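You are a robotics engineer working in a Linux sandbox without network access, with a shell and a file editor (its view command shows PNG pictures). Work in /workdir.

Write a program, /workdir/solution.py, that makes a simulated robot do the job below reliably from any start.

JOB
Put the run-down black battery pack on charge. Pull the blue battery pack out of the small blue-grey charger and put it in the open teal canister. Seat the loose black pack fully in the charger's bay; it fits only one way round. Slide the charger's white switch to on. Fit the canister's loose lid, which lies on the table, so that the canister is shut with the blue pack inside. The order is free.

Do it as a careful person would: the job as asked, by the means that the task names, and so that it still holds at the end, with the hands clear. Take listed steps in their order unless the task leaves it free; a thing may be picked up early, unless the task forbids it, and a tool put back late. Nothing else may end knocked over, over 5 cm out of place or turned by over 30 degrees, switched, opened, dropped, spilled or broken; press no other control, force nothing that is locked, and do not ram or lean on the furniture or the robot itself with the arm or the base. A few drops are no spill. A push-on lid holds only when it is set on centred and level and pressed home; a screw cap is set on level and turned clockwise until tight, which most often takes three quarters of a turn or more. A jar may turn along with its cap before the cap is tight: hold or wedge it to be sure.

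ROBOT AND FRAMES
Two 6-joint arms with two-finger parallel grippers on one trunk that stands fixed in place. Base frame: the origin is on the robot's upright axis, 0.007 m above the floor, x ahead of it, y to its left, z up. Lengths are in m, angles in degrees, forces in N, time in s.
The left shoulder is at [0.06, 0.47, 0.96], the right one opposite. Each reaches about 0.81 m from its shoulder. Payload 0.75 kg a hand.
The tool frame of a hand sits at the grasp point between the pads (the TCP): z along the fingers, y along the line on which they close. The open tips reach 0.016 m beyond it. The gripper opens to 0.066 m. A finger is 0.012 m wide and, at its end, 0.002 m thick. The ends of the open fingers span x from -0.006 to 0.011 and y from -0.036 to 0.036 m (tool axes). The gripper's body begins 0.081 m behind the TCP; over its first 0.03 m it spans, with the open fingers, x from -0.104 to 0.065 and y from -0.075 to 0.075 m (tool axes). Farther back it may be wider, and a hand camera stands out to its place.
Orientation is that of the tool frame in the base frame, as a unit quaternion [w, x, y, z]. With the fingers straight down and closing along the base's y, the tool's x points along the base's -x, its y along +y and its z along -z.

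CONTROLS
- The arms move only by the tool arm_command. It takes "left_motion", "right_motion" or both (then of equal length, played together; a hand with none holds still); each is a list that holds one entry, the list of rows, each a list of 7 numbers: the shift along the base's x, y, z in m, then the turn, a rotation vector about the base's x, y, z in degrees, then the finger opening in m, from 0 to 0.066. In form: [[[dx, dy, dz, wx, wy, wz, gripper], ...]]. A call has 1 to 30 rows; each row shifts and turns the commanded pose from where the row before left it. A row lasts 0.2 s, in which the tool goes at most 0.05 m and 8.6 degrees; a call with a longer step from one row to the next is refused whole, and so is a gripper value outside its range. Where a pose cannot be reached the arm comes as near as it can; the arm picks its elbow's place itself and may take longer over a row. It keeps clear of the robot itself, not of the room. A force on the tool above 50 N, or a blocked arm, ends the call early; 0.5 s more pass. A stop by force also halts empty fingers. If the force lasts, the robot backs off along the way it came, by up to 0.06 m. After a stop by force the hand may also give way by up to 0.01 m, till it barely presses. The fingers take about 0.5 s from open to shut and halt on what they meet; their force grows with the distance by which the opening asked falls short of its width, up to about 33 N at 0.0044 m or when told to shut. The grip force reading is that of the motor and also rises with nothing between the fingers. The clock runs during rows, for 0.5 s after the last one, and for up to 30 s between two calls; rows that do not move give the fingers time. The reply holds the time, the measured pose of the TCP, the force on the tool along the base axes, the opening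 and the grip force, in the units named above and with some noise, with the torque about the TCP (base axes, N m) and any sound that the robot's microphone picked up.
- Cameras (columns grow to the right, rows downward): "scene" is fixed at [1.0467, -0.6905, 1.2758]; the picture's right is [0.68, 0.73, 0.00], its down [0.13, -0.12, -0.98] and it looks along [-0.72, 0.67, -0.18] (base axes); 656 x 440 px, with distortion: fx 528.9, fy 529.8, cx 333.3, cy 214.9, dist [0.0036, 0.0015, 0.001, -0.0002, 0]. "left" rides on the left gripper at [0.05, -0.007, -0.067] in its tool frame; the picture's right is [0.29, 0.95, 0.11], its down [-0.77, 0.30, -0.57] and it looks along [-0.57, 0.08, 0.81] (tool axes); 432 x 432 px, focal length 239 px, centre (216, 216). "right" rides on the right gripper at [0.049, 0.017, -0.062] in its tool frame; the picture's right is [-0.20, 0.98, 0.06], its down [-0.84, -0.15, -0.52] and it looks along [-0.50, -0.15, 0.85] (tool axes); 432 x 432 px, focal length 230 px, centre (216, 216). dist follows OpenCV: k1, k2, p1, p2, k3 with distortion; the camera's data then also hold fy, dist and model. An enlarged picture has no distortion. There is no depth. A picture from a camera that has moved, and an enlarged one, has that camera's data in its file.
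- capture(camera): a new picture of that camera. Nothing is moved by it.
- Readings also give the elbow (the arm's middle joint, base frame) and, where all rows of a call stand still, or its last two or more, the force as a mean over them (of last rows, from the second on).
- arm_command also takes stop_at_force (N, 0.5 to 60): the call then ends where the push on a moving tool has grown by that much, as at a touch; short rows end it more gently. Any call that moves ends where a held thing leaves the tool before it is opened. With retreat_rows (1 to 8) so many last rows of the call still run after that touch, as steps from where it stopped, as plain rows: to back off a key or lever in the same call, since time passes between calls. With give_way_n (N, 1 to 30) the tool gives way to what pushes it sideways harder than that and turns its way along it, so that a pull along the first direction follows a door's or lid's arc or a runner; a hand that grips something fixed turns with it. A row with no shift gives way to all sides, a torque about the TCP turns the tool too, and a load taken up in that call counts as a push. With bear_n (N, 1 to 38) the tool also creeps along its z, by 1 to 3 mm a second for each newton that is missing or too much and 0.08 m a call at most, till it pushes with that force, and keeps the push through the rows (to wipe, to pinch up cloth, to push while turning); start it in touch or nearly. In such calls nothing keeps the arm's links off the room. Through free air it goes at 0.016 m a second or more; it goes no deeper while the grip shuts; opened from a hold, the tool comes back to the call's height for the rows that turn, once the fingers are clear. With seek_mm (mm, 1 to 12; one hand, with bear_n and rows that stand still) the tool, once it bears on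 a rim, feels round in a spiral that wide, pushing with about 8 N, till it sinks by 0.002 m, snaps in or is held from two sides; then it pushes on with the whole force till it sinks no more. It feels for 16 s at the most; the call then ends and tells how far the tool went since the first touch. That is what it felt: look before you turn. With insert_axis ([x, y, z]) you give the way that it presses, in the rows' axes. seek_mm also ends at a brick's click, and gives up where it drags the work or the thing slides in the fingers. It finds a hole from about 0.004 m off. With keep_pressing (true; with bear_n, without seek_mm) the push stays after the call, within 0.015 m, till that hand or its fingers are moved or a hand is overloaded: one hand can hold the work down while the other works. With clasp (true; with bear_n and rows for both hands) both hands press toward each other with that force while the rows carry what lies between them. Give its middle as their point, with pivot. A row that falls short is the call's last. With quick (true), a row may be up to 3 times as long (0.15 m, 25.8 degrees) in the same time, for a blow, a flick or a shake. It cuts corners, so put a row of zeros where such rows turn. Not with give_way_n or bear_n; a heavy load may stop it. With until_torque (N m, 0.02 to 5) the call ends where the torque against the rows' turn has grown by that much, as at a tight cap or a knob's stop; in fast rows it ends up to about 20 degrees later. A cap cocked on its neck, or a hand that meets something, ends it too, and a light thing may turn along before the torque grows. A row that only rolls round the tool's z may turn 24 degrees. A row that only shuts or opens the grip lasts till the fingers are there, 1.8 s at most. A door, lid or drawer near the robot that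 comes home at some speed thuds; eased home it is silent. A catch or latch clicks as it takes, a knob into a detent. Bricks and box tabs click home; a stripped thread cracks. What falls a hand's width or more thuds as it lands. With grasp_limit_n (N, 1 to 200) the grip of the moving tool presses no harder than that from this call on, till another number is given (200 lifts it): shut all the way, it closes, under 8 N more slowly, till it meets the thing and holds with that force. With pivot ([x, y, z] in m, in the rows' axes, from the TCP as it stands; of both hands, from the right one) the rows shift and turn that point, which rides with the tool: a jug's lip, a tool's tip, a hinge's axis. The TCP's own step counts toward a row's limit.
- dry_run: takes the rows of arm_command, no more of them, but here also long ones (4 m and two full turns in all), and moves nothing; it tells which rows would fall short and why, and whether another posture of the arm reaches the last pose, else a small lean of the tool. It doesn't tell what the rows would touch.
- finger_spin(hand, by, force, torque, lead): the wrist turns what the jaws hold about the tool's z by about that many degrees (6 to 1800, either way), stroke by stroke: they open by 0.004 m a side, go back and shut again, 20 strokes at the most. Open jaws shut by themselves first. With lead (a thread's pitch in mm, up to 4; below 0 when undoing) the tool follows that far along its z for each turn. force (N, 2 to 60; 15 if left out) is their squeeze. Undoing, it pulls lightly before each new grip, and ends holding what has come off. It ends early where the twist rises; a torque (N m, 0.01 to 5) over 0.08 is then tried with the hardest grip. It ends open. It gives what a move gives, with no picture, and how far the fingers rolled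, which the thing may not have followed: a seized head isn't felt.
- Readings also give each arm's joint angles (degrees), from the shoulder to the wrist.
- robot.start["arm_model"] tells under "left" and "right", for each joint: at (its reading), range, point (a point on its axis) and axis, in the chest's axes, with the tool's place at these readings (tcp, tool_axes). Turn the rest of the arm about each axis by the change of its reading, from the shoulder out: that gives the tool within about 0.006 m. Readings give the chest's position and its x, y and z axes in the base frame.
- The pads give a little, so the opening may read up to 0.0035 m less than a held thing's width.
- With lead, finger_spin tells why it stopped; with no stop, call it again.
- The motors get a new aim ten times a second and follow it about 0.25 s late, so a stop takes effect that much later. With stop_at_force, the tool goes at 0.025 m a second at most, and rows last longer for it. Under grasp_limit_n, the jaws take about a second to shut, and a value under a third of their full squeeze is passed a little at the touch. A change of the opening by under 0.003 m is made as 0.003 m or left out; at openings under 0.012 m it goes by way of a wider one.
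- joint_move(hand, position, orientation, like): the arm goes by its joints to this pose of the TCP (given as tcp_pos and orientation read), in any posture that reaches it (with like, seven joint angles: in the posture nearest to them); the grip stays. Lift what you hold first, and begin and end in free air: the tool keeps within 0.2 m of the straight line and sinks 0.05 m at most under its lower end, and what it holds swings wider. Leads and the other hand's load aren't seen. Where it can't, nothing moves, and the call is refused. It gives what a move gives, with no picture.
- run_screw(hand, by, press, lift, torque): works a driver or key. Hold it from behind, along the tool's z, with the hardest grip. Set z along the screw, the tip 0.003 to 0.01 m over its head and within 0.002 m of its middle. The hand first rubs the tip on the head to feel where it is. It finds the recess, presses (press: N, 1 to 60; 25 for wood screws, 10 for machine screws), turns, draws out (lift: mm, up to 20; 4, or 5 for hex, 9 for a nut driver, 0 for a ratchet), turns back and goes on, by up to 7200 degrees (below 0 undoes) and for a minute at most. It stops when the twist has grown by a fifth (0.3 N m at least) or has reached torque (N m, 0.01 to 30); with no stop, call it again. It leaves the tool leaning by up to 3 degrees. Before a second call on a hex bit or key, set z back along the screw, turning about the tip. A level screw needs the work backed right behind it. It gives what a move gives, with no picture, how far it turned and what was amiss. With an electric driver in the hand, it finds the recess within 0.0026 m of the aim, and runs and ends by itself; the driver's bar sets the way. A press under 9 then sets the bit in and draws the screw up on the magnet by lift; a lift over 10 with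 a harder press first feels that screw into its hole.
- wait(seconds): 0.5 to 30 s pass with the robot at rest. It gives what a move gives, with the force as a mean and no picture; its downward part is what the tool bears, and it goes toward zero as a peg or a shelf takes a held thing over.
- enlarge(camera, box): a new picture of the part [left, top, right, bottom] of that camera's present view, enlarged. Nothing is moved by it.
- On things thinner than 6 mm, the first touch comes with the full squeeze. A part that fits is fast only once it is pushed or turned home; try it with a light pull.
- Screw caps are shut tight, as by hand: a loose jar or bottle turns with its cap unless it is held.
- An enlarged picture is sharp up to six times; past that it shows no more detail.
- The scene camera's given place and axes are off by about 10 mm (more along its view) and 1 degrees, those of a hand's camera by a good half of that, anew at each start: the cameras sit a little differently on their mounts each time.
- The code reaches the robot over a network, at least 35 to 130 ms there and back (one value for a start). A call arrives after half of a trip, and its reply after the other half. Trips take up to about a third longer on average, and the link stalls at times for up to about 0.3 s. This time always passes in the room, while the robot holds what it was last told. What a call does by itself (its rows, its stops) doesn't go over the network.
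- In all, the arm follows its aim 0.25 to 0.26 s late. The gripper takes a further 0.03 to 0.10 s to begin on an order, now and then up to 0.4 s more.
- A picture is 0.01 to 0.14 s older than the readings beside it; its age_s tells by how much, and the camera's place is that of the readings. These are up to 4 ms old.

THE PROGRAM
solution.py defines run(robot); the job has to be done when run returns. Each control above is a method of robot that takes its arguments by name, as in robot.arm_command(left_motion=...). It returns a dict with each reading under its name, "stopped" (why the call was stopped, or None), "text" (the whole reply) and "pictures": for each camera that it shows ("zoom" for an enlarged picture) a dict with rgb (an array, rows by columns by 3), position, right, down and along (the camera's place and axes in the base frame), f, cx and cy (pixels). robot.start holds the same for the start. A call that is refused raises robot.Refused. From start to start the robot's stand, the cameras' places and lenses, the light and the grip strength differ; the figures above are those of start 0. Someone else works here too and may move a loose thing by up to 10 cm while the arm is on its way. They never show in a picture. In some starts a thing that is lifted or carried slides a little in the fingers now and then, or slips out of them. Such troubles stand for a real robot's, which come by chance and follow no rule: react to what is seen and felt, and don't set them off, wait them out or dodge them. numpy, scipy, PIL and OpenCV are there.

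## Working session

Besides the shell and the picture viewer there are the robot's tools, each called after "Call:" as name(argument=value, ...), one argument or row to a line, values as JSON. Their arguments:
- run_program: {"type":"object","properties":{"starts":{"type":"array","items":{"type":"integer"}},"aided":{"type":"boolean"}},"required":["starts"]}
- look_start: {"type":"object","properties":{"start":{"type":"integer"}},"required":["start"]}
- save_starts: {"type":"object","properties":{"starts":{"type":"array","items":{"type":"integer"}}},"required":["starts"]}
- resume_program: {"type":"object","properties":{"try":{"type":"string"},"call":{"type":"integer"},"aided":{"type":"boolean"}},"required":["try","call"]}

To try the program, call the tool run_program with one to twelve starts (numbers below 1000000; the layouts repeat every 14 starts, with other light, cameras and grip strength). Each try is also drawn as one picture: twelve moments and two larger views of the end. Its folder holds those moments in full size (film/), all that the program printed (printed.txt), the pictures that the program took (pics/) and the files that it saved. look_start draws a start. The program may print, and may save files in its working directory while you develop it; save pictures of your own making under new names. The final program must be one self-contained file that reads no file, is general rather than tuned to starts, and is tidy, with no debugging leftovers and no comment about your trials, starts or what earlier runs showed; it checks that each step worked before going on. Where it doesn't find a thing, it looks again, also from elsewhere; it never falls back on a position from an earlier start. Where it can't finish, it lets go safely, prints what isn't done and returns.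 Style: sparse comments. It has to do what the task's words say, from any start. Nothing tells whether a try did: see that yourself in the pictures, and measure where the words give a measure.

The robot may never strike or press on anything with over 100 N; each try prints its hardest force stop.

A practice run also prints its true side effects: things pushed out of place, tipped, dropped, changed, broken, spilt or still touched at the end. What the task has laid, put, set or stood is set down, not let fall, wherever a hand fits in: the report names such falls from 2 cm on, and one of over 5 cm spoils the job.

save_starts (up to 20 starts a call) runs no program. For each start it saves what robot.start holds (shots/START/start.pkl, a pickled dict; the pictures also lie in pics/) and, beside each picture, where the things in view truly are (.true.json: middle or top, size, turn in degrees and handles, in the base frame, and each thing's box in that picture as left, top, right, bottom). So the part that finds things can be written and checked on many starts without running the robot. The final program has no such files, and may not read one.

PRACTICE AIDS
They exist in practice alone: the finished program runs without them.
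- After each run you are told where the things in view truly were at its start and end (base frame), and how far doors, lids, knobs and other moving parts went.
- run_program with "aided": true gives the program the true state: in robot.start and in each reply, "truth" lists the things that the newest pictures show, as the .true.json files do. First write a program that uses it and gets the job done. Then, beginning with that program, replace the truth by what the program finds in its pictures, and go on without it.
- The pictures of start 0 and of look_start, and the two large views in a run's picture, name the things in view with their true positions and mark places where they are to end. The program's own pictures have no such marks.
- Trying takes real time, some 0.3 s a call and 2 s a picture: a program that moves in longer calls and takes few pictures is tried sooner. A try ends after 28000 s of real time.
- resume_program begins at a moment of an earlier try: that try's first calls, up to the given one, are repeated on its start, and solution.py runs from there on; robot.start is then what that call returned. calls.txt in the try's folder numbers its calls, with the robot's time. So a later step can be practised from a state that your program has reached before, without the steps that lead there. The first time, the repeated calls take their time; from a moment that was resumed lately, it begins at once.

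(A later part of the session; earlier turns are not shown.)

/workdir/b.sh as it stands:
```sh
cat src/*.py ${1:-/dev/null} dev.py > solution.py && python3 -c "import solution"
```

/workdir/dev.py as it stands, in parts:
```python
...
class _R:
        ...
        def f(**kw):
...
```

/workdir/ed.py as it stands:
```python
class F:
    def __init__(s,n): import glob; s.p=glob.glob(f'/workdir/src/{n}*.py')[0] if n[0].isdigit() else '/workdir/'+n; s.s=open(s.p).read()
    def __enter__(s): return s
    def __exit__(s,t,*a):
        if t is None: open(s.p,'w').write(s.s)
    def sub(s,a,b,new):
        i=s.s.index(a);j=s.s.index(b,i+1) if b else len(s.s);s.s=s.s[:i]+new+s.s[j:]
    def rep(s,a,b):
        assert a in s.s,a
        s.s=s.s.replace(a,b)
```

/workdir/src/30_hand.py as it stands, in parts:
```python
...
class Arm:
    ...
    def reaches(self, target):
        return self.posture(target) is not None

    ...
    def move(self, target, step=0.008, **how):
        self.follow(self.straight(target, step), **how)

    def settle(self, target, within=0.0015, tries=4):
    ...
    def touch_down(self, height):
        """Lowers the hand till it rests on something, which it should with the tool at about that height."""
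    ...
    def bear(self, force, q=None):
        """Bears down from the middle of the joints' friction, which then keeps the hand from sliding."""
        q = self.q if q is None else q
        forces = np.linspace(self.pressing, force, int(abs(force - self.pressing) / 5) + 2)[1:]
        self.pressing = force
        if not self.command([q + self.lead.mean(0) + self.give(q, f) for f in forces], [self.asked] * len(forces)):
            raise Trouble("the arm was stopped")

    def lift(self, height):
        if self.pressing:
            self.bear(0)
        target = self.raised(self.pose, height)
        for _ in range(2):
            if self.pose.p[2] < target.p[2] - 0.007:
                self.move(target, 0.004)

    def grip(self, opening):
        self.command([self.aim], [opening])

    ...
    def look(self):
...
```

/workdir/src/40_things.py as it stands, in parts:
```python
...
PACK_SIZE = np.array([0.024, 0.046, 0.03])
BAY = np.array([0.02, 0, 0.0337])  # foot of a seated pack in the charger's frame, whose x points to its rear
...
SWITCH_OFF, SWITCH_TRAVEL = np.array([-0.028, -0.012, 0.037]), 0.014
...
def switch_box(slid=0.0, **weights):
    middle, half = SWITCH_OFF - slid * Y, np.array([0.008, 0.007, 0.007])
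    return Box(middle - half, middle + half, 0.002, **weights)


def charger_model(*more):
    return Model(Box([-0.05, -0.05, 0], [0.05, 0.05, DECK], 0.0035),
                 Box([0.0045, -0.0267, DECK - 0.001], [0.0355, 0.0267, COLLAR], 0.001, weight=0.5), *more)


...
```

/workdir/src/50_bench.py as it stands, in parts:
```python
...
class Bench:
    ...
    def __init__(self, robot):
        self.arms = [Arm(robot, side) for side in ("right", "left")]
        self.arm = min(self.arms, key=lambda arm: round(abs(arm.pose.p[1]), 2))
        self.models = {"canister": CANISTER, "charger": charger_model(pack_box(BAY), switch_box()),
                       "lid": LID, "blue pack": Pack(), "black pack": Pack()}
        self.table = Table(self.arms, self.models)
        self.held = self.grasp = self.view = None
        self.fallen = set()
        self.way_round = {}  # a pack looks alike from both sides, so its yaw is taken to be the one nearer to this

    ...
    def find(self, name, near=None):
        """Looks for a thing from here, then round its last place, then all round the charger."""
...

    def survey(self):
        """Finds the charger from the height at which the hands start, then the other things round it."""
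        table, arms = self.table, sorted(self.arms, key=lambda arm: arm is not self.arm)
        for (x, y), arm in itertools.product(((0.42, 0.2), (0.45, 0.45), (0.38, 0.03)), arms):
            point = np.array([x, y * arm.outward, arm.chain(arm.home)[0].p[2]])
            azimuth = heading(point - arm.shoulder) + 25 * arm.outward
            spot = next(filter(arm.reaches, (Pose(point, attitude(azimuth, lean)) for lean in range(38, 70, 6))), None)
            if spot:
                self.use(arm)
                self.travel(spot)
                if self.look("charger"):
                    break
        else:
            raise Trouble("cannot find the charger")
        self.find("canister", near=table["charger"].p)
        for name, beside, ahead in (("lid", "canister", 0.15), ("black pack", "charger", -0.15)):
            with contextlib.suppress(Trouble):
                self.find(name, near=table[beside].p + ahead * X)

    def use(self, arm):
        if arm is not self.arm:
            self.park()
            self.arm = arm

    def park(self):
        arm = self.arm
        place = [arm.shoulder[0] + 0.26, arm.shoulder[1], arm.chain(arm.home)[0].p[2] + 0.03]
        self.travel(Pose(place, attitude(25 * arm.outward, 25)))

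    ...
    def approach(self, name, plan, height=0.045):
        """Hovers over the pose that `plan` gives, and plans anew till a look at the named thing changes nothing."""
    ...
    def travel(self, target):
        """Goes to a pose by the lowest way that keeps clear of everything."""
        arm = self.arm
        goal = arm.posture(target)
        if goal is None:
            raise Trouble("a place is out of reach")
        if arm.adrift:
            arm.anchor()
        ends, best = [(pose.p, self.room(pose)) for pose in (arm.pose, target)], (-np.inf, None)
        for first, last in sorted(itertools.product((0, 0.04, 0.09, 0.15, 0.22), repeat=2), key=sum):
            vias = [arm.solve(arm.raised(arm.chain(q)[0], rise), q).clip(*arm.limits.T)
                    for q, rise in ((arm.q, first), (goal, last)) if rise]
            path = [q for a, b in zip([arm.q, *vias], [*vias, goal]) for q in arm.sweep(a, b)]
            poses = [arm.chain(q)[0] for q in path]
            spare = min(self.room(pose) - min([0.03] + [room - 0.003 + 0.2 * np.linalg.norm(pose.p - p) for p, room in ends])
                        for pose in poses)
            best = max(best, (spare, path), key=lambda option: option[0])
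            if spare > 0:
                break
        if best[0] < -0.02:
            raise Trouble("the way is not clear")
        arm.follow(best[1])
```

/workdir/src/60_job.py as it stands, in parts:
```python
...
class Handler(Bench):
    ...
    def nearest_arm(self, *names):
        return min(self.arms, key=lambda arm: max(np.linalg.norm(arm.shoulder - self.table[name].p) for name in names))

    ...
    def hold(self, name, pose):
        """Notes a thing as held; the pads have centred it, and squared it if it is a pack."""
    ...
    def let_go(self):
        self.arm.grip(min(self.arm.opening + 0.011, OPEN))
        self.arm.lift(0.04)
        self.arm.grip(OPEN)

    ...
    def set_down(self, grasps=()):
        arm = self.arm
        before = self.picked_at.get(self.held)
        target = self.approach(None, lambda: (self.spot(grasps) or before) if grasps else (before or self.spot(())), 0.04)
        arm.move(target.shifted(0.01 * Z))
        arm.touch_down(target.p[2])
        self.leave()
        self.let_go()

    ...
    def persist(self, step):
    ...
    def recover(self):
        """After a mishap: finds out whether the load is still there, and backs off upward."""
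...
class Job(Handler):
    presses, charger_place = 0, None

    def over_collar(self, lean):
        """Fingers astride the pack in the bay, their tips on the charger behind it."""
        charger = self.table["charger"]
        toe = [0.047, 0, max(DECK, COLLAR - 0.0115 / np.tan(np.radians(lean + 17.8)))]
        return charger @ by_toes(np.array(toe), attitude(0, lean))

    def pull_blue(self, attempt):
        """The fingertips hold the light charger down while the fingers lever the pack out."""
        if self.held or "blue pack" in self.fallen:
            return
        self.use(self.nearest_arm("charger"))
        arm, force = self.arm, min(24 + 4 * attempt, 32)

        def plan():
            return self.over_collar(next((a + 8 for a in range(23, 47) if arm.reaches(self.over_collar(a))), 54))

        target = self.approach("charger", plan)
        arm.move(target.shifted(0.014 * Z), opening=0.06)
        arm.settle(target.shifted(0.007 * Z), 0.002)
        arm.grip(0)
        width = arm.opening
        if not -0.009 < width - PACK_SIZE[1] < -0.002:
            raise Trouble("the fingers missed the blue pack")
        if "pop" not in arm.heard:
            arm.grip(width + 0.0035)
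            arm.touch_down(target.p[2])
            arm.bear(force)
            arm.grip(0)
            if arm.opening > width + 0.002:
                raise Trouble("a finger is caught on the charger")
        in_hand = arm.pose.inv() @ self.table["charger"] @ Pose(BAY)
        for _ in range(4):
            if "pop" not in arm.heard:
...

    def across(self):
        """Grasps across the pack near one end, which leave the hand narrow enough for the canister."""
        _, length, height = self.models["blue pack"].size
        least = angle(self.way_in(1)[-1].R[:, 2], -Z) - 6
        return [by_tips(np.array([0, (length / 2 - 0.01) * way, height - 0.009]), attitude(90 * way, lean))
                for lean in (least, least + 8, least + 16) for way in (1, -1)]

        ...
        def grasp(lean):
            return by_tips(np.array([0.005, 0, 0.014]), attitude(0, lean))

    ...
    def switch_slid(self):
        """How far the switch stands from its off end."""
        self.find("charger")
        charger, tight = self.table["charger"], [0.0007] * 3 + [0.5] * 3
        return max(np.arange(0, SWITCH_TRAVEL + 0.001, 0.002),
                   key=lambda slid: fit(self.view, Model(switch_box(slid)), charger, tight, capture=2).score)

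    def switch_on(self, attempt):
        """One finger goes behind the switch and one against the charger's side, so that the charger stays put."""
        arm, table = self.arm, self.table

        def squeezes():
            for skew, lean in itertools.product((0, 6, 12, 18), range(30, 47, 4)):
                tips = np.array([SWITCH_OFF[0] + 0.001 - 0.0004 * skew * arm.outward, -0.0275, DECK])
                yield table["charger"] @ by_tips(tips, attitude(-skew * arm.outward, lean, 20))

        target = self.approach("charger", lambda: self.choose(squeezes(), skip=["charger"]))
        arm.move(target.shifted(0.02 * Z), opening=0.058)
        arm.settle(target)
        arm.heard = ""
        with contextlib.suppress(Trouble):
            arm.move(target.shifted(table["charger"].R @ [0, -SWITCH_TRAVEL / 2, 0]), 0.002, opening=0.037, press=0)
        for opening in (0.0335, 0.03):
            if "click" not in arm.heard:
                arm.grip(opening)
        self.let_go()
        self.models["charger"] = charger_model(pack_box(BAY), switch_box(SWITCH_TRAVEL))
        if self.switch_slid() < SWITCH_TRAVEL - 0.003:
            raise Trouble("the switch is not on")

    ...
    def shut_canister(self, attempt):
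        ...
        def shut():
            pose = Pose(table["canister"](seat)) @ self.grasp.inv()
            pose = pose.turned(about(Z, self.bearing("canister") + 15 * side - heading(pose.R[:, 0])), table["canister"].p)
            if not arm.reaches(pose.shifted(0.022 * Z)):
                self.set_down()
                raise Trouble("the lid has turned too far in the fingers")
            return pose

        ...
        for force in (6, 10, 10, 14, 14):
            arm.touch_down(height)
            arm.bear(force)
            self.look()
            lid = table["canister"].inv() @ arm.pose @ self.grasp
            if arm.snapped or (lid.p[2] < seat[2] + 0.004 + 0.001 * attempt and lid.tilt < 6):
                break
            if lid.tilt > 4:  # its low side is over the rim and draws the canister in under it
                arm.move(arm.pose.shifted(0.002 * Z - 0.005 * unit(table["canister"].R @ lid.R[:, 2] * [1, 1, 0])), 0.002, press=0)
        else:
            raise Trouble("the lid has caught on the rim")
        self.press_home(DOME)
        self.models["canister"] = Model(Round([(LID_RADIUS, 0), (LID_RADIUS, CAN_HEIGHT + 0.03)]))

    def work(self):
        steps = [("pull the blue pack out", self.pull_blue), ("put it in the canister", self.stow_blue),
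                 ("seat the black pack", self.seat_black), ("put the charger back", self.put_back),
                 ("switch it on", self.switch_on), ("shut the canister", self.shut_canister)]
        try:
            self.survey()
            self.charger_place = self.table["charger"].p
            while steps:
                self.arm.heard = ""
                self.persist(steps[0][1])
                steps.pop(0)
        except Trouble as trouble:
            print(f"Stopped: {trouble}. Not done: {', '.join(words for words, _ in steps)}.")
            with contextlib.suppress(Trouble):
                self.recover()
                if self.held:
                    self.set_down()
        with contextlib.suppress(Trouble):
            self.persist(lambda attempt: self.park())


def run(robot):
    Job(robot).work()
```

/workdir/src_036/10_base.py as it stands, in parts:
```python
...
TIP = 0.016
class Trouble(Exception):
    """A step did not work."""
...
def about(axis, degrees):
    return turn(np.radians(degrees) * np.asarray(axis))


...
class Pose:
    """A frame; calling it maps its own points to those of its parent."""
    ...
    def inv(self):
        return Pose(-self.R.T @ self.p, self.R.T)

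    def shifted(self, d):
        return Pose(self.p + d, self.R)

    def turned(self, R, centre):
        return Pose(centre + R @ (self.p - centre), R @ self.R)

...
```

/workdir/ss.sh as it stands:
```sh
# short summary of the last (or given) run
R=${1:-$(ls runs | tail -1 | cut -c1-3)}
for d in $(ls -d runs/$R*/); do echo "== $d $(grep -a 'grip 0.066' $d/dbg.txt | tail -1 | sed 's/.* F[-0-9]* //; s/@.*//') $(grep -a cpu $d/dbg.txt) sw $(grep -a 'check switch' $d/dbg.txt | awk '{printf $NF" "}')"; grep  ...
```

View /workdir/pics/a.png

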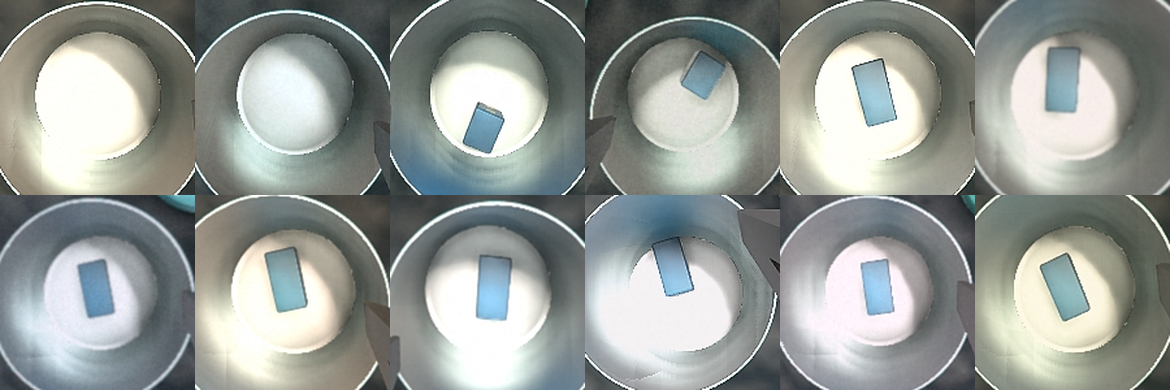

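```bash
cd /workdir && python3 - <<'EOF'
from ed import F
with F('60') as f:
    f.sub('''        if "pop" not in arm.heard:
            arm.grip(width + 0.0035)''','''    def across(self):''','''        if arm.popped:
            self.hold("blue pack", self.table["charger"] @ Pose(BAY))
        else:
            arm.grip(width + 0.0035)
            arm.touch_down(target.p[2])
            arm.bear(force)
            arm.grip(0)
            if arm.opening > width + 0.002:
                raise Trouble("a finger is caught on the charger")
            self.hold("blue pack", self.table["charger"] @ Pose(BAY))
            for _ in range(3):
                pose = arm.pose
                arm.move(pose.turned(about(pose.R[:, 1], -2.5), pose([0, 0, TIP]) + 0.05 * Z), press=force - 4)
                if arm.popped:
                    break
            arm.move(arm.pose.shifted(0.003 * Z), 0.0007, press=0)
        if arm.popped:
            arm.lift(0.03)
        if not arm.popped:
            raise Trouble("the blue pack does not come out")

''')
    f.rep('''        if self.held or "blue pack" in self.fallen:
            return
        self.use(self.nearest_arm("charger"))
        arm, force = self.arm, min(24 + 4 * attempt, 32)

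        def plan():
            return self.over_collar''','''        arm = self.arm

        def plan():
            return self.over_collar''')
    f.rep('''    def pull_blue(self, attempt):
''','''    def lever_out(self, force):
''')
    f.rep('''    def across(self):''','''    def pull_blue(self, attempt):
        if not attempt:
            self.use(self.nearest_arm("charger"))
        if self.held and not self.arm.popped:
            self.arm.touch_down((self.table["charger"] @ Pose(BAY) @ self.grasp.inv()).p[2] + 0.003)
            self.held = None
            self.let_go()
        if not (self.arm.popped and (self.held or "blue pack" in self.fallen)):
            self.lever_out(min(24 + 4 * attempt, 32))
        self.models["charger"] = charger_model(switch_box())
        self.look()

    def across(self):''')
    f.rep('''        if self.switch_slid() < SWITCH_TRAVEL - 0.003:''','''        if self.switch_slid() < SWITCH_TRAVEL - (0.005 if "click" in arm.heard or attempt else 0.003):''')
    f.rep('''* [1, 1, 0])), 0.002, press=0)
        else:
            raise Trouble("the lid has caught on the rim")''','''* [1, 1, 0])), 0.002, press=0)
            elif lid.p[2] > seat[2] + 0.009:
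                arm.bear(0)
                arm.settle(shut().shifted(0.017 * Z), 0.001)
        else:
            raise Trouble("the lid has caught on the rim")''')
    f.sub('''    def work(self):''','''def run(robot):''','''    def empty_hand(self, attempt):
        if self.held:
            self.set_down()

    def work(self):
        """Does every step whose earlier step has worked."""
        steps = [("find the things", self.survey, None),
                 ("pull the blue pack out", self.pull_blue, self.survey),
                 ("put the blue pack in the canister", self.stow_blue, self.pull_blue),
                 ("seat the black pack", self.seat_black, self.pull_blue),
                 ("see that the charger is in its place", self.put_back, self.seat_black),
                 ("switch the charger on", self.switch_on, self.seat_black),
                 ("shut the canister", self.shut_canister, self.stow_blue),
                 ("move the hand clear", lambda attempt: self.park(), None)]
        done = [None]
        for words, step, earlier in steps:
            if earlier not in done:
                print(f"Not done: {words}.")
                continue
            self.arm.heard = ""
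            try:
                self.persist(step)
                done.append(step)
            except Trouble as trouble:
                print(f"Not done: {words} ({trouble}).")
                with contextlib.suppress(Trouble):
                    self.recover()
                    self.persist(self.empty_hand)


''')
    f.rep("    presses, charger_place = 0, None\n","    presses = 0\n")
with F('50') as f:
    f.rep("    def survey(self):","    def survey(self, attempt):")
    f.rep("        self.held = self.grasp = self.view = None\n","        self.held = self.grasp = self.view = self.charger_place = None\n")
    f.rep('''                self.find(name, near=table[beside].p + ahead * X)
''','''                self.find(name, near=table[beside].p + ahead * X)
        self.charger_place = table["charger"].p
''')
    f.rep('''        for first, last in sorted(itertools.product((0, 0.04, 0.09, 0.15, 0.22), repeat=2), key=sum):
''','''        rises = np.array(list(itertools.product((0, 0.03, 0.06, 0.1, 0.15, 0.22), repeat=2)))
        for first, last in sorted(rises, key=lambda rise: 4 * max(rise + [arm.pose.p[2], target.p[2]]) + sum(rise)):
''')
EOF
./b.sh; sed -n '/def lever_out/,/def across/p' src/60_job.py | head -24
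```

```text
    def lever_out(self, force):
        """The fingertips hold the light charger down while the fingers lever the pack out."""
        arm = self.arm

        def plan():
            return self.over_collar(next((a + 8 for a in range(23, 47) if arm.reaches(self.over_collar(a))), 54))

        target = self.approach("charger", plan)
        arm.move(target.shifted(0.014 * Z), opening=0.06)
        arm.settle(target.shifted(0.007 * Z), 0.002)
        arm.grip(0)
        width = arm.opening
        if not -0.009 < width - PACK_SIZE[1] < -0.002:
            raise Trouble("the fingers missed the blue pack")
        if arm.popped:
            self.hold("blue pack", self.table["charger"] @ Pose(BAY))
        else:
            arm.grip(width + 0.0035)
            arm.touch_down(target.p[2])
            arm.bear(force)
            arm.grip(0)
            if arm.opening > width + 0.002:
                raise Trouble("a finger is caught on the charger")
            self.hold("blue pack", self.table["charger"] @ Pose(BAY))
```

```bash
cd /workdir && python3 - <<'EOF'
from ed import F
with F('60') as f:
    f.sub('''    def lever_out(self, force):''','''    def across(self):''','''    def lever_out(self, height, force):
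        """The fingertips hold the light charger down while the fingers lever the pack out."""
        arm, width = self.arm, self.arm.opening
        arm.grip(width + 0.0035)
        arm.touch_down(height)
        arm.bear(force)
        arm.grip(0)
        if arm.opening > width + 0.002:
            raise Trouble("a finger is caught on the charger")
        gripped = arm.pose
        for _ in range(3):
            pose = arm.pose
            arm.move(pose.turned(about(pose.R[:, 1], -2.5), pose([0, 0, TIP]) + 0.05 * Z), press=force - 4)
            if arm.popped:
                break
        arm.move(arm.pose.shifted(0.003 * Z), 0.0007, press=0)
        return gripped

    def pull_blue(self, attempt):
        if self.held or "blue pack" in self.fallen:
            return
        self.use(self.nearest_arm("charger"))
        arm = self.arm

        def plan():
            return self.over_collar(next((a + 8 for a in range(23, 47) if arm.reaches(self.over_collar(a))), 54))

        target = self.approach("charger", plan)
        arm.move(target.shifted(0.014 * Z), opening=0.06)
        arm.settle(target.shifted(0.007 * Z), 0.002)
        arm.grip(0)
        if not -0.009 < arm.opening - PACK_SIZE[1] < -0.002:
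            raise Trouble("the fingers missed the blue pack")
        gripped = arm.pose if arm.popped else self.lever_out(target.p[2], min(24 + 4 * attempt, 32))
        if arm.popped:
            arm.lift(0.009)
        if not arm.popped:
            arm.move(gripped.shifted(0.001 * Z), 0.002, press=0)
            raise Trouble("the blue pack does not come out")
        self.hold("blue pack", arm.pose @ gripped.inv() @ self.table["charger"] @ Pose(BAY))
        self.models["charger"] = charger_model(switch_box())
        arm.lift(0.025)
        self.look()

''')
EOF
./b.sh
```

```text
(no output)
```

Call:
run_program(
  starts=[36,41,46,47,48,49,50,51],
  aided=true,
)

```text
start 36: the program ran to its end; ended at 257 s after 146 calls; force stops 0; side effects: none; picture: runs/038_start36/film.png
truly, at the start (base frame, m): battery charger middle [0.587, 0.19, 0.922], turned -94.0 degrees; blue battery pack middle [0.607, 0.188, 0.951], turned -94.0 degrees; canister middle [0.459, 0.36, 0.97], turned -94.0 degrees; black battery pack middle [0.391, 0.115, 0.918], turned -107.0 degrees; charger bay top [0.607, 0.188, 0.937], turned -94.0 degrees; charger switch middle [0.558, 0.18, 0.94], slid to 0.0 (shut 0.0, open 0.014)
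truly, at the end (base frame, m): battery charger middle [0.589, 0.191, 0.922], turned -94.0 degrees; canister middle [0.459, 0.359, 0.97], turned -94.0 degrees; black battery pack middle [0.609, 0.19, 0.952], turned -94.0 degrees; charger bay top [0.609, 0.19, 0.937], turned -94.0 degrees; charger switch middle [0.559, 0.168, 0.94], slid to 0.014 (shut 0.0, open 0.014); lid middle [0.459, 0.359, 1.046], turned -109.0 degrees
truly, parts that move: charger switch slides from 0 (shut) to 14 (open) mm: 0 at the start, 0 to 14 on the way, 14 at the end

start 41: the program ran to its end; ended at 243 s after 132 calls; force stops 0; side effects: none; picture: runs/038_start41/film.png
truly, at the start (base frame, m): battery charger middle [0.612, -0.272, 0.912], turned -97.0 degrees; blue battery pack middle [0.632, -0.274, 0.941], turned -97.0 degrees; canister middle [0.491, -0.097, 0.96], turned -97.0 degrees; black battery pack middle [0.406, -0.326, 0.908], turned -91.0 degrees; charger bay top [0.632, -0.274, 0.927], turned -97.0 degrees; charger switch middle [0.583, -0.28, 0.93], slid to 0.0 (shut 0.0, open 0.014)
truly, at the end (base frame, m): battery charger middle [0.611, -0.27, 0.912], turned -96.0 degrees; canister middle [0.489, -0.099, 0.96], turned -97.0 degrees; black battery pack middle [0.631, -0.272, 0.942], turned -96.0 degrees; charger bay top [0.63, -0.272, 0.927], turned -96.0 degrees; charger switch middle [0.58, -0.293, 0.93], slid to 0.014 (shut 0.0, open 0.014); battery charger cord middle [0.575, -0.482, 0.905]
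truly, parts that move: charger switch slides from 0 (shut) to 14 (open) mm: 0 at the start, 0 to 14 on the way, 14 at the end; yellow pig body turns from -22 (shut) to 22 (open) degrees: 0 at the start, 0 to 0 on the way, 0 at the end

start 46: the program ran to its end; ended at 254 s after 131 calls; force stops 0; side effects: none; picture: runs/038_start46/film.png
truly, at the start (base frame, m): battery charger middle [0.611, -0.273, 0.918], turned -95.0 degrees; blue battery pack middle [0.631, -0.274, 0.947], turned -95.0 degrees; canister middle [0.485, -0.101, 0.966], turned -95.0 degrees; black battery pack middle [0.44, -0.34, 0.914], turned -110.0 degrees; charger bay top [0.631, -0.274, 0.933], turned -95.0 degrees; charger switch middle [0.582, -0.282, 0.936], slid to 0.0 (shut 0.0, open 0.014)
truly, at the end (base frame, m): battery charger middle [0.605, -0.274, 0.918], turned -94.0 degrees; canister middle [0.484, -0.099, 0.966], turned -95.0 degrees; black battery pack middle [0.624, -0.275, 0.948], turned -93.0 degrees; charger bay top [0.625, -0.275, 0.933], turned -94.0 degrees; charger switch middle [0.575, -0.298, 0.936], slid to 0.014 (shut 0.0, open 0.014); battery charger cord middle [0.577, -0.486, 0.911]
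truly, parts that move: charger switch slides from 0 (shut) to 14 (open) mm: 0 at the start, 0 to 14 on the way, 14 at the end; pig spring turns from -25 (shut) to 25 (open) degrees: -0 at the start, -0 to -0 on the way, -0 at the end; yellow pig body turns from -22 (shut) to 22 (open) degrees: 0 at the start, 0 to 0 on the way, 0 at the end

start 47: the program ran to its end; ended at 287 s after 162 calls; force stops 0; side effects: none; picture: runs/038_start47/film.png
truly, at the start (base frame, m): battery charger middle [0.611, 0.121, 0.916], turned -84.0 degrees; blue battery pack middle [0.631, 0.124, 0.945], turned -84.0 degrees; canister middle [0.454, 0.265, 0.964], turned -84.0 degrees; black battery pack middle [0.438, 0.0, 0.912], turned -71.0 degrees; charger bay top [0.631, 0.124, 0.931], turned -84.0 degrees; charger switch middle [0.584, 0.106, 0.934], slid to 0.0 (shut 0.0, open 0.014)
truly, at the end (base frame, m): battery charger middle [0.608, 0.122, 0.916], turned -83.0 degrees; canister middle [0.454, 0.265, 0.964], turned -83.0 degrees; black battery pack middle [0.628, 0.125, 0.946], turned -83.0 degrees; charger bay top [0.628, 0.124, 0.931], turned -83.0 degrees; charger switch middle [0.583, 0.093, 0.934], slid to 0.014 (shut 0.0, open 0.014); lid middle [0.454, 0.265, 1.04], turned -70.0 degrees
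truly, parts that move: charger switch slides from 0 (shut) to 14 (open) mm: 0 at the start, 0 to 14 on the way, 14 at the end

start 48: the program ran to its end; ended at 304 s after 158 calls; force stops 0; side effects: none; picture: runs/038_start48/film.png
truly, at the start (base frame, m): battery charger middle [0.591, -0.26, 0.916], turned -92.0 degrees; blue battery pack middle [0.611, -0.261, 0.946], turned -92.0 degrees; canister middle [0.458, -0.094, 0.964], turned -92.0 degrees; black battery pack middle [0.39, -0.337, 0.912], turned -87.0 degrees; charger bay top [0.611, -0.261, 0.931], turned -92.0 degrees; charger switch middle [0.562, -0.271, 0.934], slid to 0.0 (shut 0.0, open 0.014); wooden word sign middle [0.641, 0.545, 0.945], turned -54.0 degrees
truly, at the end (base frame, m): battery charger middle [0.587, -0.26, 0.916], turned -93.0 degrees; canister middle [0.46, -0.091, 0.964], turned -92.0 degrees; black battery pack middle [0.607, -0.261, 0.946], turned -94.0 degrees; charger bay top [0.607, -0.261, 0.931], turned -93.0 degrees; charger switch middle [0.557, -0.284, 0.934], slid to 0.014 (shut 0.0, open 0.014); wooden word sign middle [0.641, 0.545, 0.945], turned -54.0 degrees; battery charger cord middle [0.566, -0.473, 0.909]
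truly, parts that move: charger switch slides from 0 (shut) to 14 (open) mm: 0 at the start, 0 to 14 on the way, 14 at the end

start 49: the program ran to its end; ended at 253 s after 141 calls; force stops 0; side effects: none; picture: runs/038_start49/film.png
truly, at the start (base frame, m): battery charger middle [0.563, 0.176, 0.925], turned -92.0 degrees; blue battery pack middle [0.583, 0.175, 0.955], turned -92.0 degrees; canister middle [0.428, 0.341, 0.974], turned -92.0 degrees; black battery pack middle [0.365, 0.126, 0.921], turned -84.0 degrees; charger bay top [0.583, 0.175, 0.94], turned -92.0 degrees; charger switch middle [0.534, 0.165, 0.943], slid to 0.0 (shut 0.0, open 0.014); lid middle [0.606, 0.386, 0.928], turned -121.0 degrees
truly, at the end (base frame, m): battery charger middle [0.559, 0.182, 0.925], turned -91.0 degrees; canister middle [0.429, 0.341, 0.974], turned -93.0 degrees; black battery pack middle [0.578, 0.181, 0.955], turned -91.0 degrees; charger bay top [0.579, 0.181, 0.94], turned -91.0 degrees; charger switch middle [0.53, 0.156, 0.943], slid to 0.014 (shut 0.0, open 0.014); lid middle [0.429, 0.341, 1.049], turned -135.0 degrees
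truly, parts that move: charger switch slides from 0 (shut) to 14 (open) mm: 0 at the start, 0 to 14 on the way, 14 at the end; yellow pig body turns from -22 (shut) to 22 (open) degrees: 0 at the start, 0 to 0 on the way, 0 at the end

start 50: the program ran to its end; ended at 249 s after 143 calls; force stops 0; side effects: none; picture: runs/038_start50/film.png
truly, at the start (base frame, m): battery charger middle [0.587, 0.19, 0.922], turned -94.0 degrees; blue battery pack middle [0.607, 0.188, 0.951], turned -94.0 degrees; canister middle [0.459, 0.36, 0.97], turned -94.0 degrees; black battery pack middle [0.391, 0.115, 0.918], turned -107.0 degrees; charger bay top [0.607, 0.188, 0.937], turned -94.0 degrees; charger switch middle [0.558, 0.18, 0.94], slid to 0.0 (shut 0.0, open 0.014)
truly, at the end (base frame, m): battery charger middle [0.584, 0.193, 0.922], turned -94.0 degrees; canister middle [0.46, 0.358, 0.97], turned -94.0 degrees; black battery pack middle [0.604, 0.192, 0.952], turned -94.0 degrees; charger bay top [0.604, 0.192, 0.937], turned -94.0 degrees; charger switch middle [0.554, 0.169, 0.94], slid to 0.014 (shut 0.0, open 0.014); lid middle [0.46, 0.358, 1.046], turned -109.0 degrees
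truly, parts that move: charger switch slides from 0 (shut) to 14 (open) mm: 0 at the start, 0 to 14 on the way, 14 at the end

start 51: the program ran to its end; ended at 235 s after 127 calls; force stops 0; side effects: none; picture: runs/038_start51/film.png
truly, at the start (base frame, m): battery charger middle [0.585, -0.214, 0.925], turned -95.0 degrees; blue battery pack middle [0.605, -0.215, 0.954], turned -95.0 degrees; canister middle [0.459, -0.043, 0.973], turned -95.0 degrees; black battery pack middle [0.403, -0.258, 0.921], turned -81.0 degrees; charger bay top [0.605, -0.215, 0.94], turned -95.0 degrees; charger switch middle [0.556, -0.223, 0.943], slid to 0.0 (shut 0.0, open 0.014); battery charger cord middle [0.554, -0.426, 0.918]; battery charger plug middle [0.608, -0.537, 0.945], turned -95.0 degrees; wooden word sign middle [0.627, 0.598, 0.953], turned -42.0 degrees
truly, at the end (base frame, m): battery charger middle [0.579, -0.214, 0.925], turned -94.0 degrees; canister middle [0.458, -0.038, 0.973], turned -91.0 degrees; black battery pack middle [0.599, -0.216, 0.955], turned -95.0 degrees; charger bay top [0.599, -0.216, 0.94], turned -94.0 degrees; charger switch middle [0.549, -0.238, 0.943], slid to 0.014 (shut 0.0, open 0.014); battery charger cord middle [0.552, -0.427, 0.918]; wooden word sign middle [0.627, 0.598, 0.953], turned -42.0 degrees
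truly, parts that move: charger switch slides from 0 (shut) to 14 (open) mm: 0 at the start, 0 to 14 on the way, 14 at the end
```

```bash
cd /workdir && cp -r src src_038; ./ss.sh 038 150 8; for d in runs/03[78]_*; do awk '/STEP seat_black/{f=1} /STEP put_back/{f=0} f' $d/dbg.txt | grep -a "heard\|bear [1-4][0-9]\|grip 0.03 " | awk '{printf "%s ", ($2=="!!")? $4 $5 : ($2=="grip")? "TOP" : $3}'; echo -n " || "; awk '/STEP shut_can/{f=1} f' $d/dbg.txt | grep -a "heard\|bear [1-46][0-9]* \|grip 0.03 " | awk '{printf "%s ", ($2=="!!")? $4 $5: ($2=="grip")? "TOP" : $3}'; echo ${d#runs/}; done
```

```text
== runs/038_start36/ [ 0  0 76] yaw -15 tilt 0/0  [257|146] cpu 15.7 pics 31 sw 0.014 
== runs/038_start41/ [ 0  0 76] yaw 15 tilt 0/0  [243|132] cpu 16.9 pics 29 sw 0.012 
== runs/038_start46/ [ 0  0 76] yaw -41 tilt 0/0  [254|131] cpu 17.0 pics 26 sw 0.012 
== runs/038_start47/ [ 0  0 76] yaw 13 tilt 0/0  [287|162] cpu 19.7 pics 34 sw 0.014 
== runs/038_start48/ [ 0  0 75] yaw 59 tilt 0/0  [304|158] cpu 18.3 pics 36 sw 0.012 
[220|121] !! stopped in row 8 (right hand): the held thing left the tool
[220|121] TROUBLE the arm was stopped
== runs/038_start49/ [ 0  0 75] yaw -42 tilt 0/0  [253|141] cpu 15.0 pics 29 sw 0.014 
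== runs/038_start50/ [ 0  0 76] yaw -15 tilt 0/0  [249|143] cpu 17.2 pics 31 sw 0.014 
== runs/038_start51/ [ 0  0 76] yaw 57 tilt 0/0  [235|127] cpu 17.8 pics 27 sw 0.014 
 || 037_start36
14 22 28 34 TOP 14 24 32 40 snap  || 6 10 snap 10 4 037_start37
14 22 28 34 TOP 14 24 snap 32  || 6 10 14 snap 22 4 037_start38
14 22 28 34 TOP 14 24 snap 32  || snap 6 4 037_start39
14 22 28 34 TOP 14 24 snap 32  || 6 snap 14 4 037_start40
14 22 28 34 TOP 14 snap 24  || 6 10 10 14 14 snap 6 4 037_start41
14 22 28 34 TOP 14 24 snap 32  || 6 10 snap 10 4 037_start42
14 22 snap 28  || snap 6 4 037_start43
14 22 28 34 TOP 14 24 snap 32  || snap 6 4 037_start44
14 22 28 snap 34  || 6 snap 14 4 037_start45
14 22 28 34 TOP 14 24 snap 32  || snap 6 4 038_start36
14 22 snap 28  || 6 snap 14 4 038_start41
14 22 28 snap 34  || snap 6 4 038_start46
14 22 28 34 TOP 14 24 32 snap 40  || 6 snap 10 4 038_start47
14 snap 22  || snap 6 pop 4 snap 038_start48
14 22 28 34 TOP 14 24 32 snap 40  || snap 6 4 038_start49
14 22 28 34 TOP 14 24 snap 32  || snap 6 4 038_start50
snap 14  || snap 6 4 038_start51
```

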